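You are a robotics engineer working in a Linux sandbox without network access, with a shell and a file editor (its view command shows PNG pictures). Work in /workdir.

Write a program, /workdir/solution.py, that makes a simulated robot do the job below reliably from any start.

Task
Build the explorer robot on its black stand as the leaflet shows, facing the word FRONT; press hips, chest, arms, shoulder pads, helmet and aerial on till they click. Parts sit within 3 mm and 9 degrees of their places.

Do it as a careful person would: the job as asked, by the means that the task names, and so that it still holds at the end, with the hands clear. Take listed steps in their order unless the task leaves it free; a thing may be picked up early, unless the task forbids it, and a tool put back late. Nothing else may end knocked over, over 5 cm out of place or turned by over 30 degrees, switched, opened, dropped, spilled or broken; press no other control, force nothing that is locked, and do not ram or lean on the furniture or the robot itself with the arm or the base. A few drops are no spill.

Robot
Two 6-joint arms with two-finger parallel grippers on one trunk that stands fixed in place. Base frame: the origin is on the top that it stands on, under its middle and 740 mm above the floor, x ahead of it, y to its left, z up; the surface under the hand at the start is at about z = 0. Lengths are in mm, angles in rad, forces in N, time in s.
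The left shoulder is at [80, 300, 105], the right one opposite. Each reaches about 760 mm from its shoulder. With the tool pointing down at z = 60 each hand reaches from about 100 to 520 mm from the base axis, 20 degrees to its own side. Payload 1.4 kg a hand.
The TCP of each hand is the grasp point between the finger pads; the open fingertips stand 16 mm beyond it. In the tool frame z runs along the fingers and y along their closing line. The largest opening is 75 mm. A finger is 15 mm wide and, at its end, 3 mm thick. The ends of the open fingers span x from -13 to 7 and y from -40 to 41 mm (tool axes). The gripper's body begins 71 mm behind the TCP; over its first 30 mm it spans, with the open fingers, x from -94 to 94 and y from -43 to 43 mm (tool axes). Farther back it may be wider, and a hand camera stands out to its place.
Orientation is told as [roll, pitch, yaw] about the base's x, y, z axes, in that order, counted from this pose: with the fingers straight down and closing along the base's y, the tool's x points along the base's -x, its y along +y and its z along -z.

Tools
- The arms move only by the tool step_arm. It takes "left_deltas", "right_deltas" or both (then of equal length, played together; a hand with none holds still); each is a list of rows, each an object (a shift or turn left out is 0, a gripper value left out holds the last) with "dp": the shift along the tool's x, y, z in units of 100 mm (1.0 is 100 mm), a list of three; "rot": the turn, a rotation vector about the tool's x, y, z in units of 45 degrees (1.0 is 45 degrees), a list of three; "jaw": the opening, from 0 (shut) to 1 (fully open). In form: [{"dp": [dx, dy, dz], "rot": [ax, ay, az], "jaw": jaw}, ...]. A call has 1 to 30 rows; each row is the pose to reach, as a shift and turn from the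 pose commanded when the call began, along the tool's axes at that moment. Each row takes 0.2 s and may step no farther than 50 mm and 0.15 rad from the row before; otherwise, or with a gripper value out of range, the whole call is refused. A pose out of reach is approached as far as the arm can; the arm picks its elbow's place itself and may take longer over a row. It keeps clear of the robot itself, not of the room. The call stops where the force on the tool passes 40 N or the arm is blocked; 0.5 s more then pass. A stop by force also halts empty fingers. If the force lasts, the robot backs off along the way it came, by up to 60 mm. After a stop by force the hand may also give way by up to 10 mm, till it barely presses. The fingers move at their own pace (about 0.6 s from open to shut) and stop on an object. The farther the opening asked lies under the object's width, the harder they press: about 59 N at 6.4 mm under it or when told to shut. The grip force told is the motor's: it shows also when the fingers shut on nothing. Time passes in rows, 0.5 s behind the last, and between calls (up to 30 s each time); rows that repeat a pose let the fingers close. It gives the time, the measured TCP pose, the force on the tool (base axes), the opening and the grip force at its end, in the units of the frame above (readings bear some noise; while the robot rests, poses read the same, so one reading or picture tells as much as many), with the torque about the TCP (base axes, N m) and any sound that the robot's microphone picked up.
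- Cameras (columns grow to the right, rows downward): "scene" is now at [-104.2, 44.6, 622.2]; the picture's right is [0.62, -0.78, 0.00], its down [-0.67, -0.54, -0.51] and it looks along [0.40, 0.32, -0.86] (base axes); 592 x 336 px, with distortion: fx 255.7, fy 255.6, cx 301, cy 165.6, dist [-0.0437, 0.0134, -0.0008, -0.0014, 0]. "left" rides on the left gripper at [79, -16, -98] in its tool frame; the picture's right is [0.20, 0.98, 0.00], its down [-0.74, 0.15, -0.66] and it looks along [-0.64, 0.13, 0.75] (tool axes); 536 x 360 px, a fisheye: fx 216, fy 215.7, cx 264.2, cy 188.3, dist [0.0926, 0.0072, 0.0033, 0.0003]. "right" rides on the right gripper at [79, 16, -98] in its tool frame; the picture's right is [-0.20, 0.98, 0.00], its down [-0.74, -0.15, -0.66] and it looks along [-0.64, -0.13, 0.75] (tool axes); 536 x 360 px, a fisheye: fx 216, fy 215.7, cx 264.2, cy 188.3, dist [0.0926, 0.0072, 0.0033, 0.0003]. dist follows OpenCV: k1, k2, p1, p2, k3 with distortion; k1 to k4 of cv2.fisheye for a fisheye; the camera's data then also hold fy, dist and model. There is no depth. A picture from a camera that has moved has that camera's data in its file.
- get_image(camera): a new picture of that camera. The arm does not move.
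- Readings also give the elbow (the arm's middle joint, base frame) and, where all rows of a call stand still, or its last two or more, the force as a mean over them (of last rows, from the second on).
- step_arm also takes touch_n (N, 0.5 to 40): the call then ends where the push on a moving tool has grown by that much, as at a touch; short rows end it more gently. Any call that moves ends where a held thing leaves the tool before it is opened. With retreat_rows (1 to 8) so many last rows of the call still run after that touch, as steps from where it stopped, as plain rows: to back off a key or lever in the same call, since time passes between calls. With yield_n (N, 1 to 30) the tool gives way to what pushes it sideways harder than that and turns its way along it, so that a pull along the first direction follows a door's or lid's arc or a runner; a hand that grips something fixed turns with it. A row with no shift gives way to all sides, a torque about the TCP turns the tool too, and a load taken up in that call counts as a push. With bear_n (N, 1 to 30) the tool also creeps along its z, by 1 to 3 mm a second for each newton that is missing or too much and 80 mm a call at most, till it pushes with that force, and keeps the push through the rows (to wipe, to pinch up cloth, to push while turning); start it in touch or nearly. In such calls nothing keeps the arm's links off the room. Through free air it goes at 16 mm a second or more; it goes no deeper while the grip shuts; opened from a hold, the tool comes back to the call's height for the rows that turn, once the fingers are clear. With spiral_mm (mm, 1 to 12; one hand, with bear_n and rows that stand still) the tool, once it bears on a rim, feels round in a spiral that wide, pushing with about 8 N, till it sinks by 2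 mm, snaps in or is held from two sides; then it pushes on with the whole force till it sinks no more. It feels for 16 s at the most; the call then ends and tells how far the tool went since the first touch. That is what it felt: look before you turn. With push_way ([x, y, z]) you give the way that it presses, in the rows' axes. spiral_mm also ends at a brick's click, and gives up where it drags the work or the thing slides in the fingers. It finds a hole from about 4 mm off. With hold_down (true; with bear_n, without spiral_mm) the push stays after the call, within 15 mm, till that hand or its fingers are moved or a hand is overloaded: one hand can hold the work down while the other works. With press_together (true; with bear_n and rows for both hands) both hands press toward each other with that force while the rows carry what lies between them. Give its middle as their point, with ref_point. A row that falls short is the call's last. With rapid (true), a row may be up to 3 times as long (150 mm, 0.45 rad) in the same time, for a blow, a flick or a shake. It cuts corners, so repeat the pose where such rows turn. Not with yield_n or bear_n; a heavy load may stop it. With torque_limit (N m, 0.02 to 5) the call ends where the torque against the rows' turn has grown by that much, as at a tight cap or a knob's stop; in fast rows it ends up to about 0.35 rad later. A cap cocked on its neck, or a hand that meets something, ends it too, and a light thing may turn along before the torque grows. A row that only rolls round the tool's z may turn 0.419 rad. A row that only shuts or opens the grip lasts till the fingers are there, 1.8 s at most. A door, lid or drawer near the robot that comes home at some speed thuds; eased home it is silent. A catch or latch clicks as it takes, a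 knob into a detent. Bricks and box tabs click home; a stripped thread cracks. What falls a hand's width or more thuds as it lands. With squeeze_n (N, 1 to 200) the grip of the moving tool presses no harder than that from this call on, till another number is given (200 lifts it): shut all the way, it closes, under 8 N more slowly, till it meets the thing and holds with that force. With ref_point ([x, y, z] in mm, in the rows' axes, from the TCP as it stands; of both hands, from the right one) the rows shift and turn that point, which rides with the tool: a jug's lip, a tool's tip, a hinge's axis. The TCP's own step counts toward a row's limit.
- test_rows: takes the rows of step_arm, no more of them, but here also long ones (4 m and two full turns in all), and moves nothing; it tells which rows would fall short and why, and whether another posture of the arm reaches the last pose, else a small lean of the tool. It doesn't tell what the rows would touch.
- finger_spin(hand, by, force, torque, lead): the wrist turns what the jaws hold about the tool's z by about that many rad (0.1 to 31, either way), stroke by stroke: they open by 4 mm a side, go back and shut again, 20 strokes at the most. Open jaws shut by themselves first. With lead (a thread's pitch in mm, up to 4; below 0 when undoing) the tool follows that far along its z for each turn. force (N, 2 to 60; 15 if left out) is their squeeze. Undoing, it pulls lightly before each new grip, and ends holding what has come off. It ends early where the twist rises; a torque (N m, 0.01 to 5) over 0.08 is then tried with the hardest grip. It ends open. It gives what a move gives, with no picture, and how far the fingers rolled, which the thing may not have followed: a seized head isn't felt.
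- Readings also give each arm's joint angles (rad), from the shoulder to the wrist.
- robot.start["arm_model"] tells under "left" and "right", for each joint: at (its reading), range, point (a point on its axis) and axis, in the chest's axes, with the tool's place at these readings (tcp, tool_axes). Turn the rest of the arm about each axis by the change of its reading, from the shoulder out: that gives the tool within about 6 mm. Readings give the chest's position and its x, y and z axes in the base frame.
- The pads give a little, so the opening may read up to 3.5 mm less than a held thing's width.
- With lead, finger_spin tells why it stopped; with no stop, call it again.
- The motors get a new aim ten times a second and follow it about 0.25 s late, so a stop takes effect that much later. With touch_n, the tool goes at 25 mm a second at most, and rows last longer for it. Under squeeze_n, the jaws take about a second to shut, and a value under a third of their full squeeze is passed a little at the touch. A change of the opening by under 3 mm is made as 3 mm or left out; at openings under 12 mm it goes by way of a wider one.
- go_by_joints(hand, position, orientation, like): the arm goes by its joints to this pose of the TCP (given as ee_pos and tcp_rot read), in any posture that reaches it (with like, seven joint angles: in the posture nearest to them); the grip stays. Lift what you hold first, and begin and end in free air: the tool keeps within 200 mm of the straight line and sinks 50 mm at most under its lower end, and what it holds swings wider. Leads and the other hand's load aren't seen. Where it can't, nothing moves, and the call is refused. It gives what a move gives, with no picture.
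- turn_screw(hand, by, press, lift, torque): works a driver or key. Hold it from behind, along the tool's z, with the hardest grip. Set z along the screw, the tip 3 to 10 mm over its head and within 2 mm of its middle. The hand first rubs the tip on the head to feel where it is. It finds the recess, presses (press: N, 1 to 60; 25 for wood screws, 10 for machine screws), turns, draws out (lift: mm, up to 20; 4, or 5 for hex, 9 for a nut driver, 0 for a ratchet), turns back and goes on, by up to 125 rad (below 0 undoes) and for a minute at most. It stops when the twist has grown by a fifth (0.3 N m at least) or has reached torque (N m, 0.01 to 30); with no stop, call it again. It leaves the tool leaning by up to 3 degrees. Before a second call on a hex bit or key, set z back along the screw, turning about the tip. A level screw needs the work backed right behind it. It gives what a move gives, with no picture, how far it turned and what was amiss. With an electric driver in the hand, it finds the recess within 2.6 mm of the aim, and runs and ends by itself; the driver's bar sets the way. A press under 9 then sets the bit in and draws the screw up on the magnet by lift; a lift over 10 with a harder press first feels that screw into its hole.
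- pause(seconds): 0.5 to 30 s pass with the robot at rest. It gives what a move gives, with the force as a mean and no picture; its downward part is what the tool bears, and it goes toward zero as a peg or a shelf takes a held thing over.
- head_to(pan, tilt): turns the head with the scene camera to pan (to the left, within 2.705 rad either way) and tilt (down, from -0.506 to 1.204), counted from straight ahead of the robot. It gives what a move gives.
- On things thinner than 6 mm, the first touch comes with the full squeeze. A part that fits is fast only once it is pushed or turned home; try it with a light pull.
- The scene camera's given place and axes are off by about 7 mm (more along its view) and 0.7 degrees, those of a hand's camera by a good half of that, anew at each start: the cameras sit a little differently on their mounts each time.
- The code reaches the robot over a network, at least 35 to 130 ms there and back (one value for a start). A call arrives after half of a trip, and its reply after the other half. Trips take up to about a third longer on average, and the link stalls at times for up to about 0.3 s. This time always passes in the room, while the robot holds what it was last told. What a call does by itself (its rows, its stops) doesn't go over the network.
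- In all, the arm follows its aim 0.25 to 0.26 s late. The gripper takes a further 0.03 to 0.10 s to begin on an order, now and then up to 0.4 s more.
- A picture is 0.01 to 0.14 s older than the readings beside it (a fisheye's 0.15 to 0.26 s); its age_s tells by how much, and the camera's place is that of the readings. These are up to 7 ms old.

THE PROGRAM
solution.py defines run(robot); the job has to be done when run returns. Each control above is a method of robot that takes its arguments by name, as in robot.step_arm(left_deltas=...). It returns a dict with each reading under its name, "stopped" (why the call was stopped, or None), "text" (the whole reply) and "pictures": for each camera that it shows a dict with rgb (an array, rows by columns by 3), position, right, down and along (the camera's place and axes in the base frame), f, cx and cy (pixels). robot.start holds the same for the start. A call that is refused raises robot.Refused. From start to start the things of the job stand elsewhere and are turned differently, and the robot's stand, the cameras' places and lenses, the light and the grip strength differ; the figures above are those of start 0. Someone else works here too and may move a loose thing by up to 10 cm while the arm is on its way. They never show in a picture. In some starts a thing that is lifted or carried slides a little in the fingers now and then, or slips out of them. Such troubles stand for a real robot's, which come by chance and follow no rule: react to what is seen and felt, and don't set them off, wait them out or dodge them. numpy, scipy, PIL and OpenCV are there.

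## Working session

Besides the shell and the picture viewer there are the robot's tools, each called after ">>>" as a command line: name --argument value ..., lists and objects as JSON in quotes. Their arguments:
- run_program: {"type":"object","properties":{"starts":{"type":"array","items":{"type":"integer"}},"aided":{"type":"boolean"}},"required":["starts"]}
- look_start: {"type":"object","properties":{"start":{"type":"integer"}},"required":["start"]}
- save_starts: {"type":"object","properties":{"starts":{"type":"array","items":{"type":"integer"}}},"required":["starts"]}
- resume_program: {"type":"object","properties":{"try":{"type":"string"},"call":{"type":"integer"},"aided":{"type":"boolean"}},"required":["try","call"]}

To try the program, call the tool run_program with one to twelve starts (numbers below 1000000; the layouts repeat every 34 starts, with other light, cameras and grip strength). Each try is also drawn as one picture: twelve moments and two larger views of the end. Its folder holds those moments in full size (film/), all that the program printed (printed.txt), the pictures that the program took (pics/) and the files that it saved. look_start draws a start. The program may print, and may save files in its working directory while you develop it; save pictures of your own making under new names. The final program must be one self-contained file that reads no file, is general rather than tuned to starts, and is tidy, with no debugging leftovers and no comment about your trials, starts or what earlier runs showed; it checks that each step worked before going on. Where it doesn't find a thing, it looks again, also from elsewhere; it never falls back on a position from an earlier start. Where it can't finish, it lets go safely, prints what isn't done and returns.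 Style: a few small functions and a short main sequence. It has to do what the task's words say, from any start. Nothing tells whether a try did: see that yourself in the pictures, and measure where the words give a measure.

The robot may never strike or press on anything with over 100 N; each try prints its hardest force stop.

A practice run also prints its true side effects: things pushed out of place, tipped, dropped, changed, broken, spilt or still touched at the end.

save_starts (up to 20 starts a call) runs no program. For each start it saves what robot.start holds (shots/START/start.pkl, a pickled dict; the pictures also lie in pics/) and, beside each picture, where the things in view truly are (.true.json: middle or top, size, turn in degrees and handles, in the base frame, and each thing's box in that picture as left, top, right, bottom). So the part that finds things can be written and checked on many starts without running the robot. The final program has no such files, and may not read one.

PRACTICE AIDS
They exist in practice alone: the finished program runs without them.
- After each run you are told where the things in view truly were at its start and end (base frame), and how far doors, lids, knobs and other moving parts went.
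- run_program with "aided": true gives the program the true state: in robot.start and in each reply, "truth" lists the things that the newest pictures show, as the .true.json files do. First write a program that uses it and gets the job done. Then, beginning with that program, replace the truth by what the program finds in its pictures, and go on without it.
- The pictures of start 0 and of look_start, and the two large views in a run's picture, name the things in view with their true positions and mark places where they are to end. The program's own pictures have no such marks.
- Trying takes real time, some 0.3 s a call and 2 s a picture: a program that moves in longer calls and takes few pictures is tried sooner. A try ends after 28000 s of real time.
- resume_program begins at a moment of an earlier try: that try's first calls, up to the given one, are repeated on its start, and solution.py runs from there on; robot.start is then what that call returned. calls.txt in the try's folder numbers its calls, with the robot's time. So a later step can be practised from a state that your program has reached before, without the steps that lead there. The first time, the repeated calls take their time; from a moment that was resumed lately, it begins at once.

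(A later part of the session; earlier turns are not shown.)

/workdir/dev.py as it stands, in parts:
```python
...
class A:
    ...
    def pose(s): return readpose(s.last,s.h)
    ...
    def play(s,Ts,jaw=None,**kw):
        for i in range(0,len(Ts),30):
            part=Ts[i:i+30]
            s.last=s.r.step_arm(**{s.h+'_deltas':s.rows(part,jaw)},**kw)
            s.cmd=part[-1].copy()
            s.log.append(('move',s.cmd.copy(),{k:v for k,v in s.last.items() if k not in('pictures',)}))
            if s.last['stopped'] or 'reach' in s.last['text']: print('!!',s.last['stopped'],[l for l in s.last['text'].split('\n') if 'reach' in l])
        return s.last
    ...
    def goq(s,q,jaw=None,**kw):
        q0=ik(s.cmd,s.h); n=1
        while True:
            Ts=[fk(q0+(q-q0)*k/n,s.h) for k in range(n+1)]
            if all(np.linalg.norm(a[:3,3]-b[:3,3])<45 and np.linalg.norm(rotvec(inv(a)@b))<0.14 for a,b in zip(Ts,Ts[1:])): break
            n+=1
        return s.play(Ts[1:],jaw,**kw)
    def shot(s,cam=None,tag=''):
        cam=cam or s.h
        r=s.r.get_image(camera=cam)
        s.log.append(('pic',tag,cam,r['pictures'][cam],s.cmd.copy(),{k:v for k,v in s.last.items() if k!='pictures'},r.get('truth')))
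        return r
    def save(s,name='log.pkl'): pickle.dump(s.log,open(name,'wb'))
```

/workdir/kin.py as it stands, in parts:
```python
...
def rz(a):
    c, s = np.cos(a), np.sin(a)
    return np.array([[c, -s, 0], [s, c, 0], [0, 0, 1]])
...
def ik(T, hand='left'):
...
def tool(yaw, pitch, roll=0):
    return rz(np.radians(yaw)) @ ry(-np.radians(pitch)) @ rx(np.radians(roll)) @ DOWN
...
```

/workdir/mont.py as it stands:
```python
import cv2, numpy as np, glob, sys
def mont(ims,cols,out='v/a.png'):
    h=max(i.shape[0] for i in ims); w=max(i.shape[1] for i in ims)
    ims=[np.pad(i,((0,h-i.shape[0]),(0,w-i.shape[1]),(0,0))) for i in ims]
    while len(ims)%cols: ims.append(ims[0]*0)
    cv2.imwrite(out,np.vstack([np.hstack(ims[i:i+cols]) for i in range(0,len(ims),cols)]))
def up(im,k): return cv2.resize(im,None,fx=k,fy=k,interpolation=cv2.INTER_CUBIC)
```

```bash
cd /workdir; cat > lg.py <<'E'
import pickle, glob, numpy as np, cv2
from kin import *
from mont import *
np.set_printoptions(precision=3,suppress=True,linewidth=200)
def load(n):
    d=glob.glob(f'runs/{int(n):03d}_*')[0]
    return pickle.load(open(d+'/log.pkl','rb'))
def pics(n): return [e for e in load(n) if e[0]=='pic']
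E
python3 -c "
from lg import *
P=pics(6); print(len(P))
seen={}
for e in P:
    for t in e[6]['things'] if isinstance(e[6],dict) else e[6]: seen[(t['name'],tuple(t['centre']))]=t
for t in list(seen.values())[16:]: print(t)
print(type(P[0][6]))
for i,e in enumerate(P): print(i,e[1],end='; ')
mont([e[3]['rgb'][::-1,::-1,::-1] for e in P[:9]],3)
"
```

```text
48
<class 'list'>
0 ; 1 ; 2 ; 3 ; 4 purple boot[493.0, 374.0, 8.0]; 5 white shin[378.0, 373.0, 22.0]; 6 white shin[378.0, 373.0, 22.0]; 7 white shin[378.0, 373.0, 22.0]; 8 grey thigh[528.0, 310.0, 18.0]; 9 grey thigh[528.0, 310.0, 18.0]; 10 grey thigh[528.0, 310.0, 18.0]; 11 purple boot[264.0, 307.0, 8.0]; 12 purple boot[264.0, 307.0, 8.0]; 13 purple boot[264.0, 307.0, 8.0]; 14 white shin[314.0, 140.0, 22.0]; 15 white shin[314.0, 140.0, 22.0]; 16 white shin[314.0, 140.0, 22.0]; 17 white shin[314.0, 140.0, 22.0]; 18 grey thigh[403.0, 85.0, 18.0]; 19 grey thigh[403.0, 85.0, 18.0]; 20 black waist[561.0, 255.0, 8.0]; 21 black waist[561.0, 255.0, 8.0]; 22 blue air tank[312.0, 203.0, 23.0]; 23 blue air tank[312.0, 203.0, 23.0]; 24 blue air tank[312.0, 203.0, 23.0]; 25 blue air tank[247.0, 69.0, 23.0]; 26 blue air tank[247.0, 69.0, 23.0]; 27 blue air tank[247.0, 69.0, 23.0]; 28 blue air tank[247.0, 69.0, 23.0]; 29 grey backpack[228.0, 126.0, 11.0]; 30 grey backpack[228.0, 126.0, 11.0]; 31 grey backpack[228.0, 126.0, 11.0]; 32 flag[236.0, -78.0, 47.0]; 33 flag[236.0, -78.0, 47.0]; 34 flag[236.0, -78.0, 47.0]; 35 yellow lantern[202.0, -21.0, 33.0]; 36 yellow lantern[202.0, -21.0, 33.0]; 37 yellow lantern[202.0, -21.0, 33.0]; 38 white hip block[491.0, 487.0, 25.0]; 39 white hip block[491.0, 487.0, 25.0]; 40 white hip block[491.0, 487.0, 25.0]; 41 purple chest[632.0, 365.0, 29.0]; 42 purple chest[632.0, 365.0, 29.0]; 43 purple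 chest[632.0, 365.0, 29.0]; 44 white arm[590.0, 538.0, 38.0]; 45 white arm[590.0, 538.0, 38.0]; 46 white arm[590.0, 538.0, 38.0]; 47 white arm[178.0, 243.0, 38.0]; 
```

View /workdir/v/a.png

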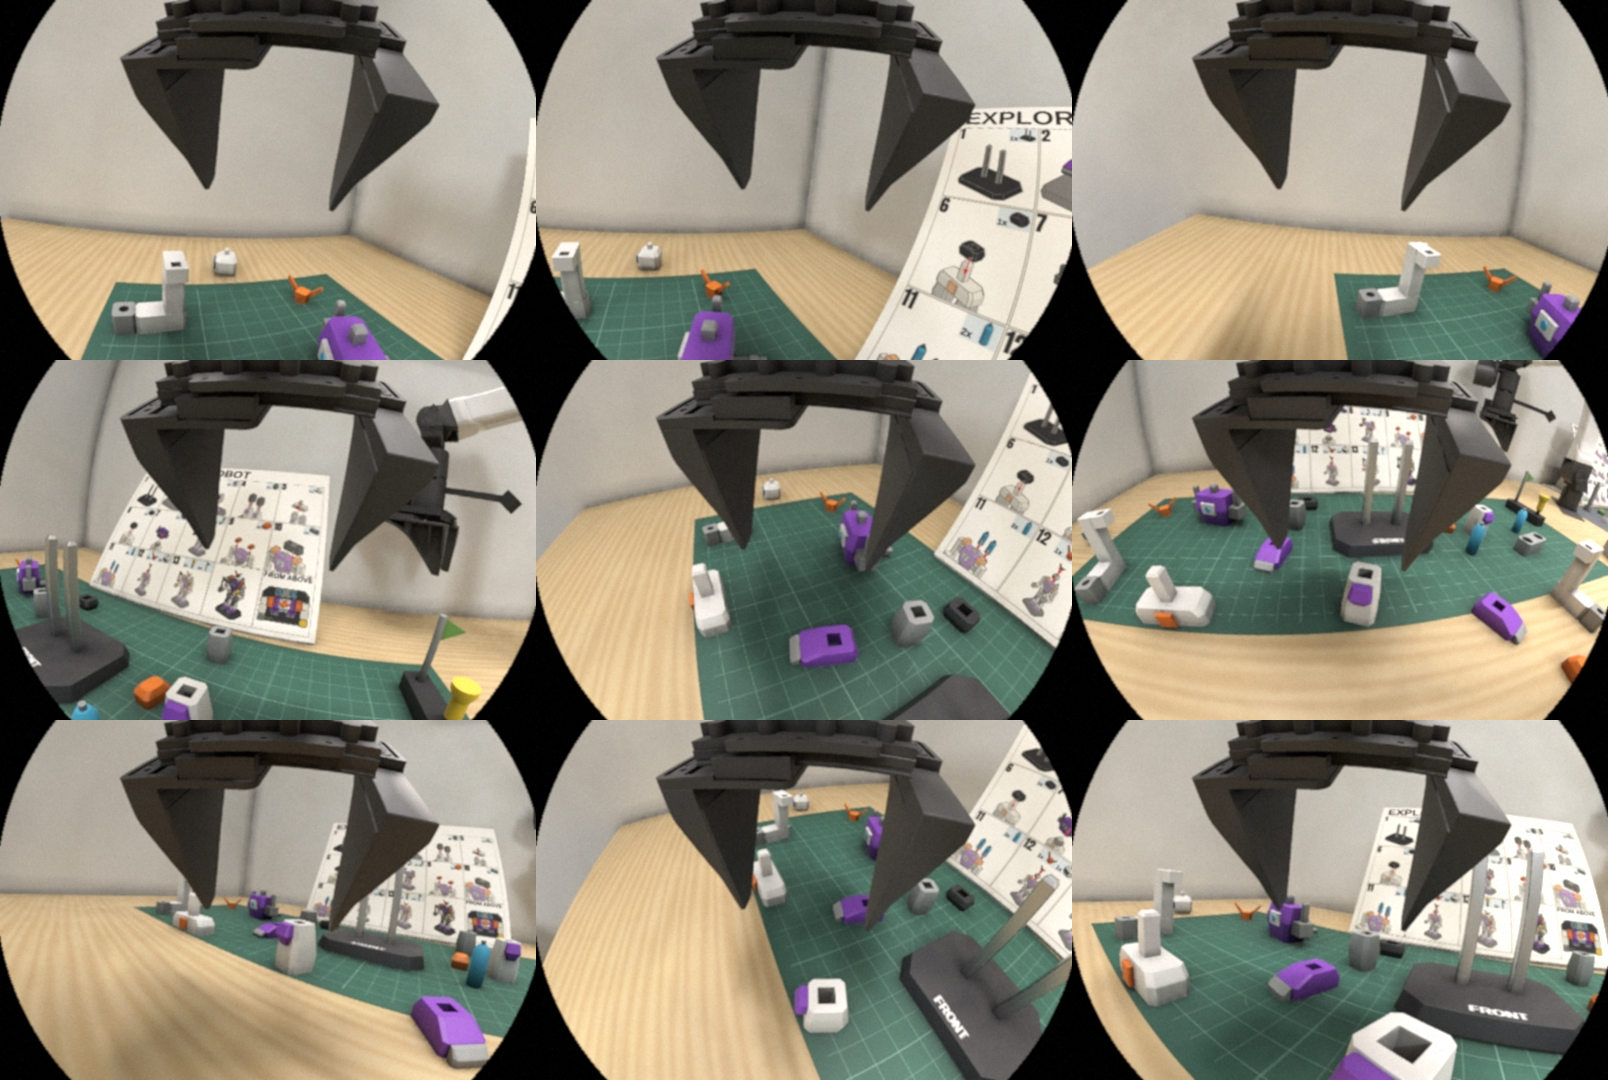

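```bash
cd /workdir; cat > solution.py <<'E'
import sys; sys.path.insert(0,'/workdir')
from dev import *
import json
def run(robot):
    a=A(robot)
    seen={}
    def note(tr):
        for t in tr: seen[(t['name'],tuple(t['centre']))]=t
    note(robot.start['truth'])
    a.goq(ik(pose(tool(60,40),[260,600,230]))); a.play([a.cmd])
    for pan,tilt in ((0.55,0.75),(0.55,1.1)):
        robot.head_to(pan=pan,tilt=tilt); robot.pause(seconds=0.5)
        note(a.shot('scene')['truth'])
    robot.head_to(pan=-2.5,tilt=0); note(a.shot('scene')['truth'])
    for y,p,P in ((15,40,[600,470,150]),(0,15,[400,270,190]),(-40,15,[330,150,170]),(-70,5,[200,100,140])):
        a.goq(ik(pose(tool(y,p),P))); a.play([a.cmd]); note(a.shot()['truth'])
    json.dump(list(seen.values()),open('truth.json','w'))
    print(len(seen))
    a.save()
E
```

```text
(no output)
```

>>> run_program --starts '[0,1,2,3,4,5,6,7]' --aided true

```text
start 0: the program ran to its end; ended at 23 s after 23 calls; force stops 0; side effects: none; picture: runs/007_start0/film.png
truly, at the start (base frame, mm): purple boot middle [432.0, 398.0, 8.0], turned -150.0 degrees; white shin middle [371.0, 360.0, 22.0], turned -132.0 degrees; grey thigh middle [486.0, 357.0, 18.0], turned 178.0 degrees; purple boot middle [256.0, 282.0, 8.0], turned -158.0 degrees; white shin middle [322.0, 179.0, 22.0], turned -136.0 degrees; grey thigh middle [411.0, 103.0, 18.0], turned -113.0 degrees; black waist middle [532.0, 445.0, 8.0], turned -150.0 degrees; blue air tank middle [335.0, 97.0, 23.0], turned -137.0 degrees; blue air tank middle [266.0, 46.0, 23.0], turned -163.0 degrees; grey backpack middle [200.0, 112.0, 11.0], turned -136.0 degrees; flag middle [236.0, -78.0, 47.0], turned -135.0 degrees; yellow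 lantern middle [202.0, -21.0, 33.0], turned -135.0 degrees; white hip block middle [426.0, 515.0, 25.0], turned -114.0 degrees; purple chest middle [637.0, 381.0, 29.0], turned -147.0 degrees; white arm middle [512.0, 569.0, 38.0], turned -129.0 degrees; white arm middle [96.0, 132.0, 38.0], turned -163.0 degrees
truly, at the end (base frame, mm): white shin middle [371.0, 360.0, 22.0], turned -132.0 degrees; grey thigh middle [486.0, 357.0, 18.0], turned 178.0 degrees; purple boot middle [256.0, 282.0, 8.0], turned -158.0 degrees; white shin middle [322.0, 179.0, 22.0], turned -136.0 degrees; grey thigh middle [411.0, 103.0, 18.0], turned -113.0 degrees; blue air tank middle [335.0, 97.0, 23.0], turned -137.0 degrees; blue air tank middle [266.0, 46.0, 23.0], turned -163.0 degrees; grey backpack middle [200.0, 112.0, 11.0], turned -136.0 degrees; flag middle [236.0, -78.0, 47.0], turned -135.0 degrees; yellow lantern middle [202.0, -21.0, 33.0], turned -135.0 degrees; purple chest middle [637.0, 381.0, 29.0], turned -147.0 degrees; white arm middle [96.0, 132.0, 38.0], turned -163.0 degrees; orange shoulder pad middle [173.0, 228.0, 8.0], turned -147.0 degrees; orange shoulder pad middle [234.0, 172.0, 8.0], turned -117.0 degrees; white helmet middle [766.0, 509.0, 19.0], turned -155.0 degrees; orange aerial middle [771.0, 325.0, 14.0], turned -140.0 degrees
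22

start 1: the program ran to its end; ended at 24 s after 23 calls; force stops 0; side effects: none; picture: runs/007_start1/film.png
truly, at the start (base frame, mm): purple boot middle [493.0, 374.0, 8.0], turned -153.0 degrees; white shin middle [378.0, 373.0, 22.0], turned -157.0 degrees; grey thigh middle [528.0, 310.0, 18.0], turned -156.0 degrees; purple boot middle [264.0, 307.0, 8.0], turned -110.0 degrees; white shin middle [314.0, 140.0, 22.0], turned -130.0 degrees; grey thigh middle [403.0, 85.0, 18.0], turned -124.0 degrees; black waist middle [561.0, 255.0, 8.0], turned -133.0 degrees; blue air tank middle [312.0, 203.0, 23.0], turned -142.0 degrees; blue air tank middle [247.0, 69.0, 23.0], turned -156.0 degrees; grey backpack middle [228.0, 126.0, 11.0], turned -124.0 degrees; flag middle [236.0, -78.0, 47.0], turned -135.0 degrees; yellow lantern middle [202.0, -21.0, 33.0], turned -135.0 degrees; white hip block middle [491.0, 487.0, 25.0], turned -133.0 degrees; purple chest middle [632.0, 365.0, 29.0], turned -156.0 degrees; white arm middle [590.0, 538.0, 38.0], turned -126.0 degrees; white arm middle [178.0, 243.0, 38.0], turned -131.0 degrees
truly, at the end (base frame, mm): purple boot middle [493.0, 374.0, 8.0], turned -153.0 degrees; grey thigh middle [528.0, 310.0, 18.0], turned -156.0 degrees; purple boot middle [264.0, 307.0, 8.0], turned -110.0 degrees; white shin middle [314.0, 140.0, 22.0], turned -130.0 degrees; grey thigh middle [403.0, 85.0, 18.0], turned -124.0 degrees; black waist middle [561.0, 255.0, 8.0], turned -133.0 degrees; blue air tank middle [312.0, 203.0, 23.0], turned -142.0 degrees; blue air tank middle [247.0, 69.0, 23.0], turned -156.0 degrees; grey backpack middle [228.0, 126.0, 11.0], turned -124.0 degrees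; flag middle [236.0, -78.0, 47.0], turned -135.0 degrees; yellow lantern middle [202.0, -21.0, 33.0], turned -135.0 degrees; purple chest middle [632.0, 365.0, 29.0], turned -156.0 degrees; white arm middle [178.0, 243.0, 38.0], turned -131.0 degrees; orange shoulder pad middle [360.0, 161.0, 8.0], turned -146.0 degrees; white helmet middle [732.0, 554.0, 19.0], turned -146.0 degrees; orange aerial middle [730.0, 437.0, 14.0], turned -103.0 degrees
22

start 2: the program ran to its end; ended at 24 s after 23 calls; force stops 0; side effects: none; picture: runs/007_start2/film.png
truly, at the start (base frame, mm): purple boot middle [365.0, 445.0, 8.0], turned -113.0 degrees; white shin middle [377.0, 349.0, 22.0], turned -105.0 degrees; grey thigh middle [526.0, 301.0, 18.0], turned -154.0 degrees; purple boot middle [234.0, 302.0, 8.0], turned -146.0 degrees; white shin middle [325.0, 159.0, 22.0], turned -158.0 degrees; grey thigh middle [357.0, 84.0, 18.0], turned -154.0 degrees; black waist middle [533.0, 381.0, 8.0], turned -163.0 degrees; blue air tank middle [308.0, 47.0, 23.0], turned -150.0 degrees; blue air tank middle [296.0, 5.0, 23.0], turned -98.0 degrees; grey backpack middle [246.0, 71.0, 11.0], turned -136.0 degrees; flag middle [236.0, -78.0, 47.0], turned -135.0 degrees; yellow lantern middle [202.0, -21.0, 33.0], turned -135.0 degrees; white hip block middle [504.0, 495.0, 25.0], turned -108.0 degrees; purple chest middle [643.0, 371.0, 29.0], turned -141.0 degrees; white arm middle [549.0, 584.0, 38.0], turned -129.0 degrees; white arm middle [148.0, 234.0, 38.0], turned -119.0 degrees
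truly, at the end (base frame, mm): white shin middle [377.0, 349.0, 22.0], turned -105.0 degrees; grey thigh middle [526.0, 301.0, 18.0], turned -154.0 degrees; purple boot middle [234.0, 302.0, 8.0], turned -146.0 degrees; white shin middle [325.0, 159.0, 22.0], turned -158.0 degrees; grey thigh middle [357.0, 84.0, 18.0], turned -154.0 degrees; blue air tank middle [308.0, 47.0, 23.0], turned -150.0 degrees; blue air tank middle [296.0, 5.0, 23.0], turned -98.0 degrees; grey backpack middle [246.0, 71.0, 11.0], turned -136.0 degrees; flag middle [236.0, -78.0, 47.0], turned -135.0 degrees; yellow lantern middle [202.0, -21.0, 33.0], turned -135.0 degrees; purple chest middle [643.0, 371.0, 29.0], turned -141.0 degrees; white arm middle [148.0, 234.0, 38.0], turned -119.0 degrees; orange shoulder pad middle [251.0, 218.0, 8.0], turned -177.0 degrees; orange shoulder pad middle [167.0, 135.0, 8.0], turned -105.0 degrees; orange aerial middle [754.0, 427.0, 14.0], turned -165.0 degrees; figure stand middle [429.0, 250.0, 62.0], turned -135.0 degrees
22

start 3: the program ran to its end; ended at 23 s after 23 calls; force stops 0; side effects: none; picture: runs/007_start3/film.png
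truly, at the start (base frame, mm): purple boot middle [315.0, 414.0, 8.0], turned -123.0 degrees; white shin middle [501.0, 350.0, 22.0], turned -133.0 degrees; grey thigh middle [584.0, 315.0, 18.0], turned -144.0 degrees; purple boot middle [328.0, 298.0, 8.0], turned -127.0 degrees; white shin middle [313.0, 153.0, 22.0], turned -172.0 degrees; grey thigh middle [436.0, 143.0, 18.0], turned -149.0 degrees; black waist middle [416.0, 439.0, 8.0], turned -177.0 degrees; blue air tank middle [392.0, 72.0, 23.0], turned -145.0 degrees; blue air tank middle [330.0, -13.0, 23.0], turned -157.0 degrees; grey backpack middle [269.0, 72.0, 11.0], turned -126.0 degrees; flag middle [236.0, -78.0, 47.0], turned -135.0 degrees; yellow lantern middle [202.0, -21.0, 33.0], turned -135.0 degrees; white hip block middle [571.0, 490.0, 25.0], turned -127.0 degrees; purple chest middle [646.0, 375.0, 29.0], turned -131.0 degrees; white arm middle [482.0, 573.0, 38.0], turned -111.0 degrees; white arm middle [77.0, 161.0, 38.0], turned -126.0 degrees
truly, at the end (base frame, mm): white shin middle [501.0, 350.0, 22.0], turned -133.0 degrees; grey thigh middle [584.0, 315.0, 18.0], turned -144.0 degrees; purple boot middle [328.0, 298.0, 8.0], turned -127.0 degrees; white shin middle [313.0, 153.0, 22.0], turned -172.0 degrees; grey thigh middle [436.0, 143.0, 18.0], turned -149.0 degrees; blue air tank middle [392.0, 72.0, 23.0], turned -145.0 degrees; blue air tank middle [330.0, -13.0, 23.0], turned -157.0 degrees; grey backpack middle [269.0, 72.0, 11.0], turned -126.0 degrees; flag middle [236.0, -78.0, 47.0], turned -135.0 degrees; yellow lantern middle [202.0, -21.0, 33.0], turned -135.0 degrees; purple chest middle [646.0, 375.0, 29.0], turned -131.0 degrees; white arm middle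 [77.0, 161.0, 38.0], turned -126.0 degrees; orange shoulder pad middle [226.0, 195.0, 8.0], turned -125.0 degrees; orange shoulder pad middle [162.0, 183.0, 8.0], turned -130.0 degrees; white helmet middle [700.0, 460.0, 19.0], turned -135.0 degrees; orange aerial middle [706.0, 336.0, 14.0], turned -161.0 degrees
22

start 4: the program ran to its end; ended at 24 s after 23 calls; force stops 0; side effects: none; picture: runs/007_start4/film.png
truly, at the start (base frame, mm): purple boot middle [521.0, 331.0, 8.0], turned -143.0 degrees; white shin middle [388.0, 373.0, 22.0], turned -130.0 degrees; grey thigh middle [575.0, 347.0, 18.0], turned -153.0 degrees; purple boot middle [320.0, 350.0, 8.0], turned -124.0 degrees; white shin middle [329.0, 146.0, 22.0], turned -157.0 degrees; grey thigh middle [386.0, 111.0, 18.0], turned -131.0 degrees; black waist middle [553.0, 451.0, 8.0], turned -152.0 degrees; blue air tank middle [357.0, 183.0, 23.0], turned -121.0 degrees; blue air tank middle [287.0, 79.0, 23.0], turned -117.0 degrees; grey backpack middle [231.0, 96.0, 11.0], turned -136.0 degrees; flag middle [236.0, -78.0, 47.0], turned -135.0 degrees; yellow lantern middle [202.0, -21.0, 33.0], turned -135.0 degrees; white hip block middle [497.0, 503.0, 25.0], turned -110.0 degrees; purple chest middle [697.0, 285.0, 29.0], turned -139.0 degrees; white arm middle [641.0, 477.0, 38.0], turned -131.0 degrees; white arm middle [121.0, 82.0, 38.0], turned -120.0 degrees
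truly, at the end (base frame, mm): purple boot middle [521.0, 331.0, 8.0], turned -143.0 degrees; white shin middle [388.0, 373.0, 22.0], turned -130.0 degrees; grey thigh middle [575.0, 347.0, 18.0], turned -153.0 degrees; purple boot middle [320.0, 350.0, 8.0], turned -124.0 degrees; white shin middle [329.0, 146.0, 22.0], turned -157.0 degrees; grey thigh middle [386.0, 111.0, 18.0], turned -131.0 degrees; blue air tank middle [357.0, 183.0, 23.0], turned -121.0 degrees; blue air tank middle [287.0, 79.0, 23.0], turned -117.0 degrees; grey backpack middle [231.0, 96.0, 11.0], turned -136.0 degrees; flag middle [236.0, -78.0, 47.0], turned -135.0 degrees; yellow lantern middle [202.0, -21.0, 33.0], turned -135.0 degrees; purple chest middle [697.0, 285.0, 29.0], turned -139.0 degrees; white arm middle [641.0, 477.0, 38.0], turned -131.0 degrees; white arm middle [121.0, 82.0, 38.0], turned -120.0 degrees; orange shoulder pad middle [315.0, 270.0, 8.0], turned -127.0 degrees; orange shoulder pad middle [231.0, 165.0, 8.0], turned -105.0 degrees
22

start 5: the program ran to its end; ended at 24 s after 23 calls; force stops 0; side effects: none; picture: runs/007_start5/film.png
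truly, at the start (base frame, mm): purple boot middle [471.0, 430.0, 8.0], turned -176.0 degrees; white shin middle [384.0, 393.0, 22.0], turned -97.0 degrees; grey thigh middle [507.0, 349.0, 18.0], turned -123.0 degrees; purple boot middle [277.0, 309.0, 8.0], turned -113.0 degrees; white shin middle [324.0, 172.0, 22.0], turned -126.0 degrees; grey thigh middle [336.0, 111.0, 18.0], turned -137.0 degrees; black waist middle [553.0, 474.0, 8.0], turned -139.0 degrees; blue air tank middle [283.0, 131.0, 23.0], turned -105.0 degrees; blue air tank middle [298.0, 76.0, 23.0], turned -162.0 degrees; grey backpack middle [229.0, 95.0, 11.0], turned -101.0 degrees; flag middle [236.0, -78.0, 47.0], turned -135.0 degrees; yellow lantern middle [202.0, -21.0, 33.0], turned -135.0 degrees; white hip block middle [485.0, 531.0, 25.0], turned -100.0 degrees; purple chest middle [644.0, 394.0, 29.0], turned -130.0 degrees; white arm middle [617.0, 527.0, 38.0], turned -115.0 degrees; white arm middle [138.0, 35.0, 38.0], turned -149.0 degrees
truly, at the end (base frame, mm): purple boot middle [277.0, 309.0, 8.0], turned -113.0 degrees; white shin middle [324.0, 172.0, 22.0], turned -126.0 degrees; grey thigh middle [336.0, 111.0, 18.0], turned -137.0 degrees; blue air tank middle [283.0, 131.0, 23.0], turned -105.0 degrees; blue air tank middle [298.0, 76.0, 23.0], turned -162.0 degrees; grey backpack middle [229.0, 95.0, 11.0], turned -101.0 degrees; flag middle [236.0, -78.0, 47.0], turned -135.0 degrees; yellow lantern middle [202.0, -21.0, 33.0], turned -135.0 degrees; purple chest middle [644.0, 394.0, 29.0], turned -130.0 degrees; white arm middle [138.0, 35.0, 38.0], turned -149.0 degrees; orange shoulder pad middle [212.0, 182.0, 8.0], turned -158.0 degrees; white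 helmet middle [709.0, 457.0, 19.0], turned -91.0 degrees; figure stand middle [429.0, 250.0, 62.0], turned -135.0 degrees; leaflet middle [543.0, 52.0, 133.0], turned -142.0 degrees; white yarn cone middle [-83.0, -302.0, 39.0], turned -135.0 degrees
22

start 6: the program ran to its end; ended at 24 s after 23 calls; force stops 0; side effects: none; picture: runs/007_start6/film.png
truly, at the start (base frame, mm): purple boot middle [481.0, 378.0, 8.0], turned -120.0 degrees; white shin middle [395.0, 375.0, 22.0], turned -140.0 degrees; grey thigh middle [599.0, 342.0, 18.0], turned -165.0 degrees; purple boot middle [262.0, 228.0, 8.0], turned -158.0 degrees; white shin middle [344.0, 144.0, 22.0], turned -134.0 degrees; grey thigh middle [421.0, 113.0, 18.0], turned -139.0 degrees; black waist middle [542.0, 409.0, 8.0], turned -150.0 degrees; blue air tank middle [342.0, 68.0, 23.0], turned -165.0 degrees; blue air tank middle [365.0, 37.0, 23.0], turned -168.0 degrees; grey backpack middle [240.0, 90.0, 11.0], turned -151.0 degrees; flag middle [236.0, -78.0, 47.0], turned -135.0 degrees; yellow lantern middle [202.0, -21.0, 33.0], turned -135.0 degrees; white hip block middle [494.0, 491.0, 25.0], turned -145.0 degrees; purple chest middle [694.0, 317.0, 29.0], turned -132.0 degrees; white arm middle [524.0, 595.0, 38.0], turned -126.0 degrees; white arm middle [163.0, 232.0, 38.0], turned -132.0 degrees
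truly, at the end (base frame, mm): purple boot middle [481.0, 378.0, 8.0], turned -120.0 degrees; white shin middle [395.0, 375.0, 22.0], turned -140.0 degrees; grey thigh middle [599.0, 342.0, 18.0], turned -165.0 degrees; purple boot middle [262.0, 228.0, 8.0], turned -158.0 degrees; white shin middle [344.0, 144.0, 22.0], turned -134.0 degrees; grey thigh middle [421.0, 113.0, 18.0], turned -139.0 degrees; black waist middle [542.0, 409.0, 8.0], turned -150.0 degrees; blue air tank middle [342.0, 68.0, 23.0], turned -165.0 degrees; blue air tank middle [365.0, 37.0, 23.0], turned -168.0 degrees; grey backpack middle [240.0, 90.0, 11.0], turned -151.0 degrees; flag middle [236.0, -78.0, 47.0], turned -135.0 degrees; yellow lantern middle [202.0, -21.0, 33.0], turned -135.0 degrees; purple chest middle [694.0, 317.0, 29.0], turned -132.0 degrees; white arm middle [163.0, 232.0, 38.0], turned -132.0 degrees; orange shoulder pad middle [245.0, 314.0, 8.0], turned -111.0 degrees; orange shoulder pad middle [166.0, 105.0, 8.0], turned -138.0 degrees
21

start 7: the program ran to its end; ended at 24 s after 23 calls; force stops 0; side effects: none; picture: runs/007_start7/film.png
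truly, at the start (base frame, mm): purple boot middle [471.0, 452.0, 8.0], turned -105.0 degrees; white shin middle [383.0, 373.0, 22.0], turned -144.0 degrees; grey thigh middle [580.0, 282.0, 18.0], turned -145.0 degrees; purple boot middle [263.0, 329.0, 8.0], turned -122.0 degrees; white shin middle [348.0, 307.0, 22.0], turned -152.0 degrees; grey thigh middle [378.0, 67.0, 18.0], turned -136.0 degrees; black waist middle [529.0, 302.0, 8.0], turned -140.0 degrees; blue air tank middle [228.0, 108.0, 23.0], turned -162.0 degrees; blue air tank middle [271.0, 27.0, 23.0], turned -109.0 degrees; grey backpack middle [334.0, 153.0, 11.0], turned -129.0 degrees; flag middle [236.0, -78.0, 47.0], turned -135.0 degrees; yellow lantern middle [202.0, -21.0, 33.0], turned -135.0 degrees; white hip block middle [554.0, 487.0, 25.0], turned -156.0 degrees; purple chest middle [639.0, 363.0, 29.0], turned -137.0 degrees; white arm middle [488.0, 551.0, 38.0], turned -169.0 degrees; white arm middle [155.0, 90.0, 38.0], turned -156.0 degrees
truly, at the end (base frame, mm): white shin middle [383.0, 373.0, 22.0], turned -144.0 degrees; grey thigh middle [580.0, 282.0, 18.0], turned -145.0 degrees; purple boot middle [263.0, 329.0, 8.0], turned -122.0 degrees; white shin middle [348.0, 307.0, 22.0], turned -152.0 degrees; grey thigh middle [378.0, 67.0, 18.0], turned -136.0 degrees; black waist middle [529.0, 302.0, 8.0], turned -140.0 degrees; blue air tank middle [228.0, 108.0, 23.0], turned -162.0 degrees; blue air tank middle [271.0, 27.0, 23.0], turned -109.0 degrees; grey backpack middle [334.0, 153.0, 11.0], turned -129.0 degrees; flag middle [236.0, -78.0, 47.0], turned -135.0 degrees; yellow lantern middle [202.0, -21.0, 33.0], turned -135.0 degrees; purple chest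 middle [639.0, 363.0, 29.0], turned -137.0 degrees; white arm middle [155.0, 90.0, 38.0], turned -156.0 degrees; orange shoulder pad middle [236.0, 199.0, 8.0], turned -169.0 degrees; orange shoulder pad middle [246.0, 67.0, 8.0], turned -122.0 degrees; figure stand middle [429.0, 250.0, 62.0], turned -135.0 degrees
22
```

```bash
cd /workdir; python3 -c "
import json,numpy as np
for s in range(8):
    T=json.load(open(f'runs/007_start{s}/truth.json'))
    print(s,[(t['name'].split()[-1],t['centre'][:2],t['yaw'],int(np.hypot(t['centre'][0]-60,t['centre'][1]-300))) for t in T if t['name'].split()[-1] in('helmet','aerial','stand','leaflet','chest')])
for t in json.load(open(f'runs/007_start0/truth.json'))[16:]: print(t)
"
python3 -c "
from lg import *
P=pics(6)
def crop(i,c,k=4,w=55):
    e=P[i]; cam=e[3]
    v=np.array(c)-cam['position']; n=np.array([[v@cam['right'],v@cam['down'],v@cam['along']]])
    K=np.array([[cam['f'],0,cam['cx']],[0,cam['fy'],cam['cy']],[0,0,1]])
    uv=cv2.fisheye.projectPoints(n[None],np.zeros(3),np.zeros(3),K,np.array(cam['dist']))[0].ravel()
    im=cv2.getRectSubPix(cam['rgb'],(2*w,2*w),tuple(map(float,uv)))[::-1,::-1,::-1]
    im=up(np.ascontiguousarray(im),k); cv2.putText(im,str(i),(5,20),0,0.7,(0,255,255),2); return im
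ims=[crop(i,eval(P[i][1][P[i][1].index('['):]),3,55) for i in (4,11,12,13,6,7,14,16,8,10,18,20,21,22,24,29,30,31,32,34,35,37,38,39,40)]
mont(ims,5)
mont([up(P[i][3]['rgb'][::-1,::-1,::-1][120:360,90:450].copy(),2.2) for i in (41,42,43,44,45,47)],2,'v/b.png')
"
```

```text
0 [('chest', [637.0, 381.0], -147.0, 582), ('helmet', [766.0, 509.0], -155.0, 736), ('aerial', [771.0, 325.0], -140.0, 711), ('stand', [429.0, 250.0], -135.0, 372), ('leaflet', [611.0, 107.0], -137.0, 583)]
1 [('chest', [632.0, 365.0], -156.0, 575), ('helmet', [732.0, 554.0], -146.0, 718), ('aerial', [730.0, 437.0], -103.0, 683), ('stand', [429.0, 250.0], -135.0, 372), ('leaflet', [592.0, 53.0], -131.0, 586)]
2 [('chest', [643.0, 371.0], -141.0, 587), ('aerial', [754.0, 427.0], -165.0, 705), ('helmet', [610.0, 519.0], -98.0, 591), ('stand', [429.0, 250.0], -135.0, 372), ('leaflet', [619.0, 91.0], -128.0, 596)]
3 [('chest', [646.0, 375.0], -131.0, 590), ('helmet', [700.0, 460.0], -135.0, 659), ('aerial', [706.0, 336.0], -161.0, 647), ('stand', [429.0, 250.0], -135.0, 372), ('leaflet', [591.0, 82.0], -135.0, 574)]
4 [('chest', [697.0, 285.0], -139.0, 637), ('helmet', [678.0, 555.0], -130.0, 668), ('aerial', [759.0, 403.0], -148.0, 706), ('stand', [429.0, 250.0], -135.0, 372), ('leaflet', [503.0, 1.0], -138.0, 534)]
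5 [('chest', [644.0, 394.0], -130.0, 591), ('helmet', [709.0, 457.0], -91.0, 667), ('leaflet', [543.0, 52.0], -142.0, 542), ('aerial', [700.0, 544.0], -161.0, 684), ('stand', [429.0, 250.0], -135.0, 372)]
6 [('chest', [694.0, 317.0], -132.0, 634), ('helmet', [672.0, 490.0], -98.0, 640), ('aerial', [773.0, 378.0], -154.0, 717), ('stand', [429.0, 250.0], -135.0, 372)]
7 [('chest', [639.0, 363.0], -137.0, 582), ('helmet', [680.0, 455.0], -141.0, 639), ('stand', [429.0, 250.0], -135.0, 372), ('aerial', [651.0, 503.0], -103.0, 624), ('leaflet', [606.0, 90.0], -131.0, 584)]
{'name': 'orange shoulder pad', 'centre': [234.0, 172.0, 8.0], 'size': [20.0, 28.0, 16.0], 'yaw': -117.0, 'tilt': 0, 'foot_top_z': [0.0, 16.0]}
{'name': 'white helmet', 'centre': [766.0, 509.0, 19.0], 'size': [32.0, 32.0, 38.0], 'yaw': -155.0, 'tilt': 0, 'foot_top_z': [0.0, 38.0]}
{'name': 'orange aerial', 'centre': [771.0, 325.0, 14.0], 'size': [48.0, 16.0, 28.0], 'yaw': -140.0, 'tilt': 0, 'foot_top_z': [0.0, 28.0]}
{'name': 'figure stand', 'centre': [429.0, 250.0, 62.0], 'size': [132.0, 96.0, 124.0], 'yaw': -135.0, 'tilt': 0, 'foot_top_z': [0.0, 124.0]}
{'name': 'leaflet', 'centre': [611.0, 107.0, 133.0], 'size': [420.0, 193.0, 265.0], 'yaw': -137.0, 'tilt': 0, 'foot_top_z': [0.0, 265.0]}
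{'name': 'orange shoulder pad', 'centre': [173.0, 228.0, 8.0], 'size': [20.0, 28.0, 16.0], 'yaw': -147.0, 'tilt': 0, 'foot_top_z': [0.0, 16.0]}
```

View /workdir/v/a.png

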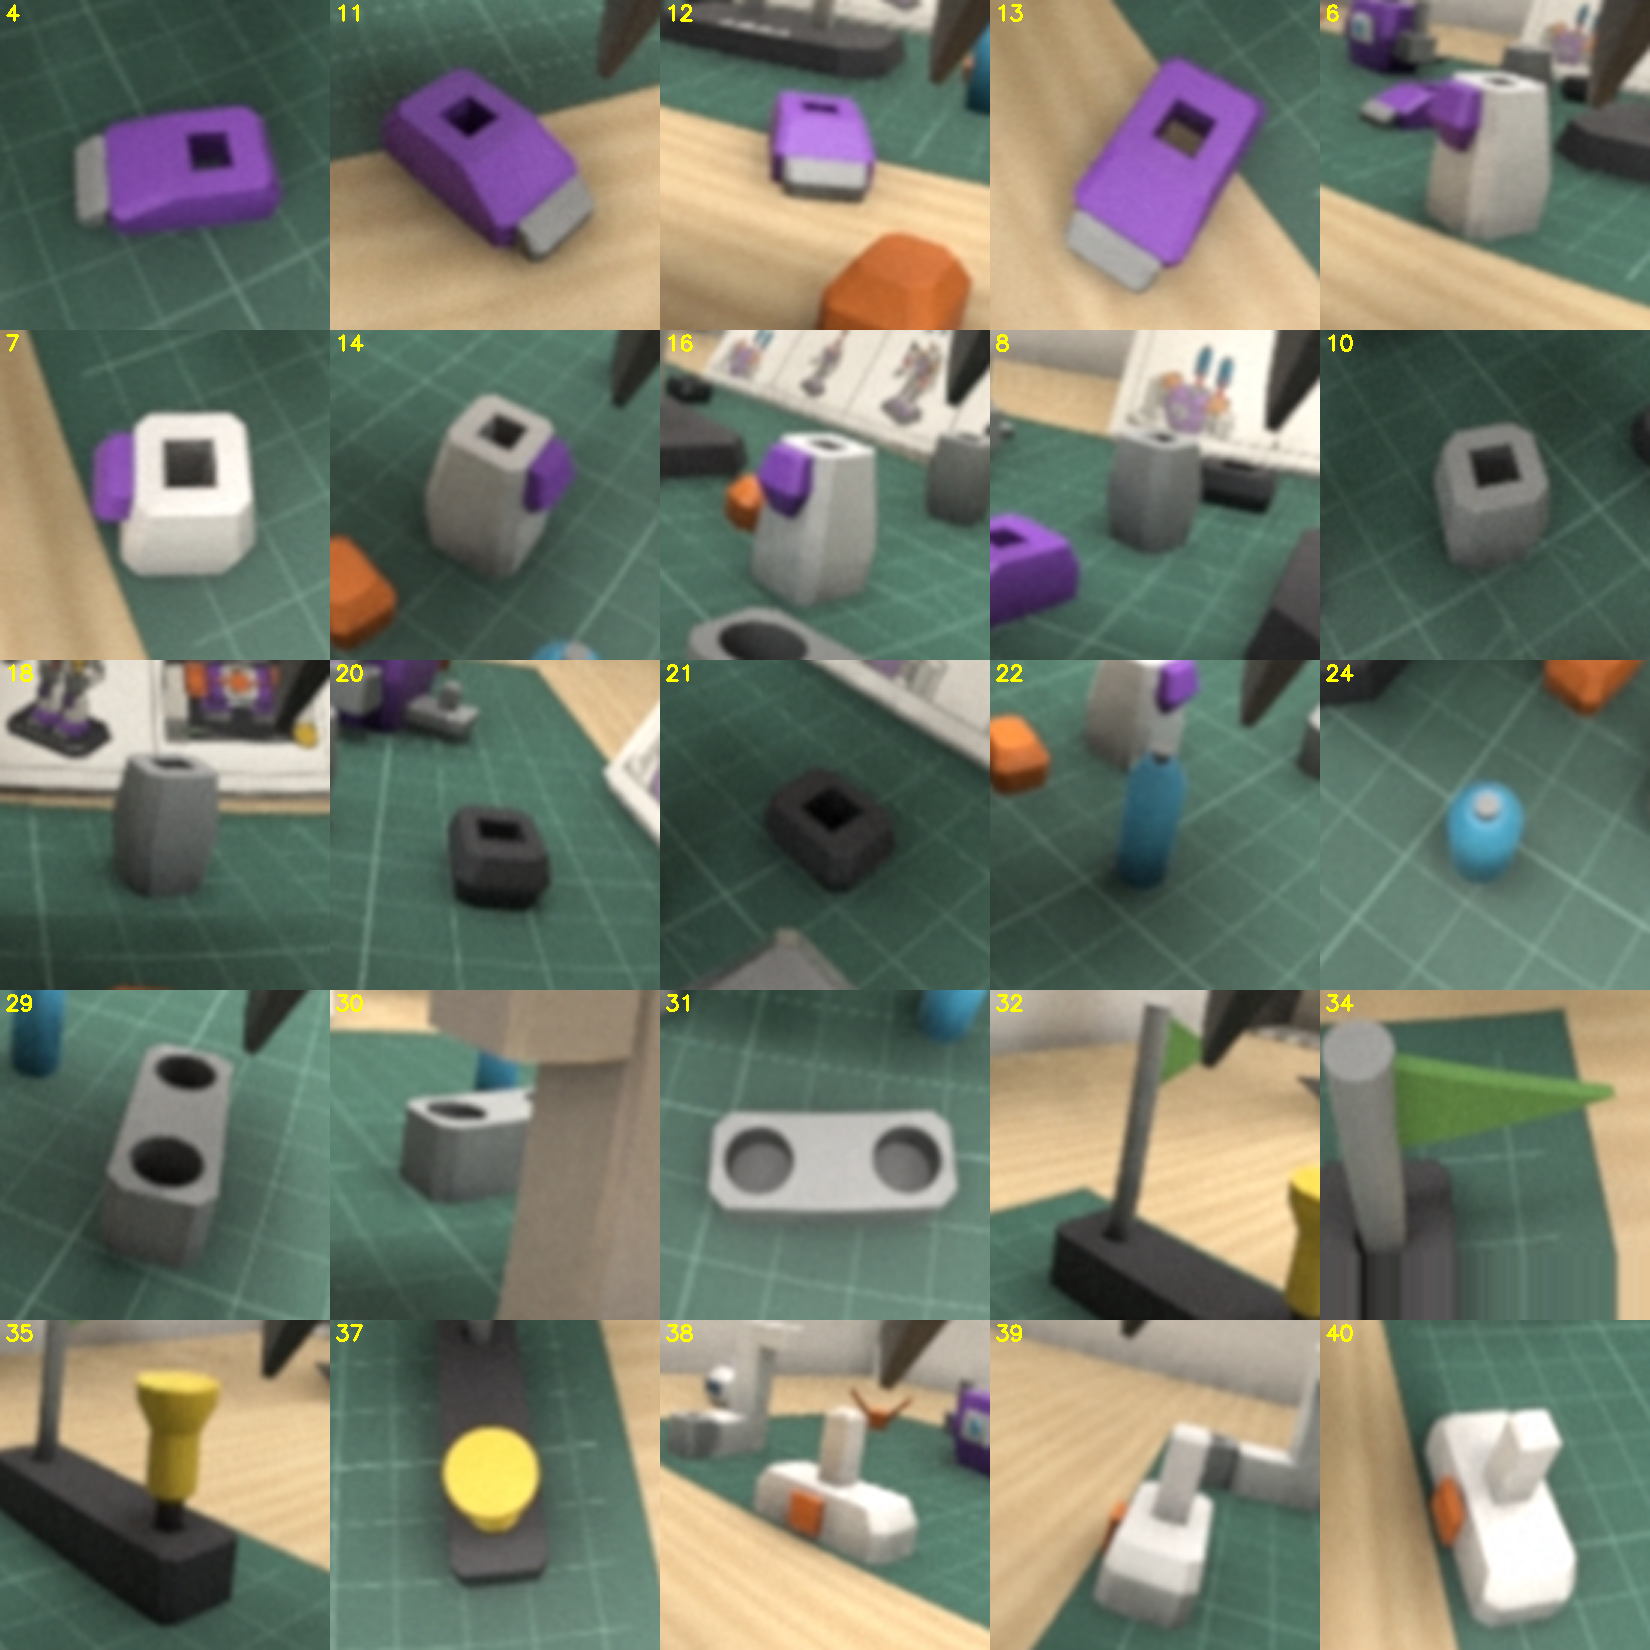

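View /workdir/v/b.png

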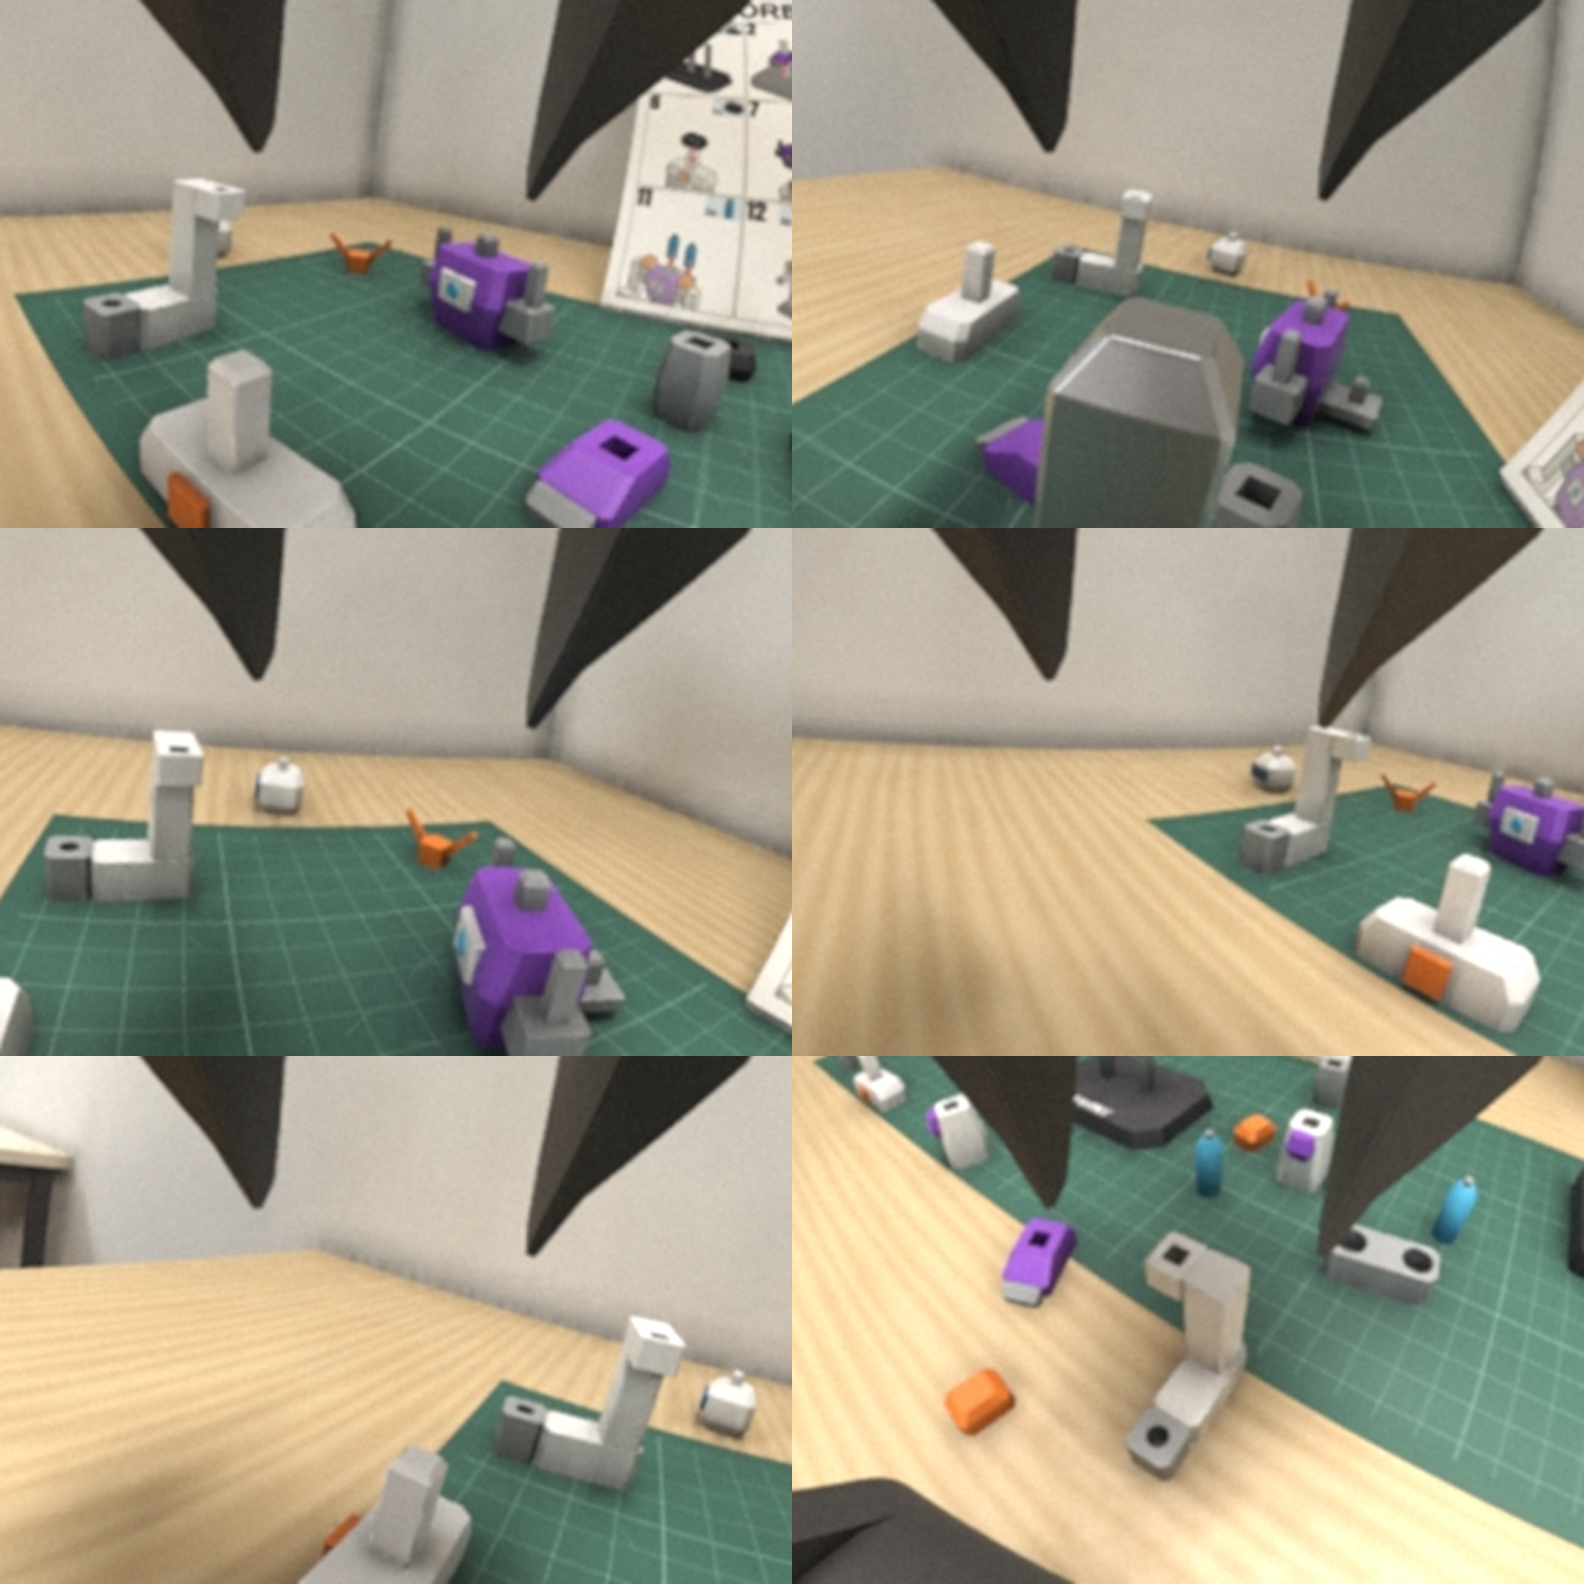

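```bash
cd /workdir
python3 -c "
from lg import *
def project(cam,P,Tc=None):
    R=np.array([cam['right'],cam['down'],cam['along']]); v=(P-cam['position'])@R.T
    r=np.hypot(v[...,0],v[...,1]); th=np.arctan2(r,v[...,2]); k=cam['dist']
    td=th*(1+k[0]*th**2+k[1]*th**4+k[2]*th**6+k[3]*th**8)
    return np.stack([cam['cx']+cam['f']*td*v[...,0]/r,cam['cy']+cam['fy']*td*v[...,1]/r],-1)
L=pickle.load(open('runs/007_start0/log.pkl','rb')); P=[e for e in L if e[0]=='pic' and e[2]=='left']
u,v=np.meshgrid(np.arange(-450,450,.6),np.arange(-170,170,.6))
W=np.stack([u,-v,0*u],-1)@rz(np.radians(-135)).T+[429,250,0]
ims=[]
for e in P[1:]:
    uv=project(e[3],W).astype(np.float32); ims.append(cv2.remap(e[3]['rgb'],uv,None,cv2.INTER_CUBIC)[:,:,::-1])
mont(ims[:2],1)
"
```

```text
(no output)
```

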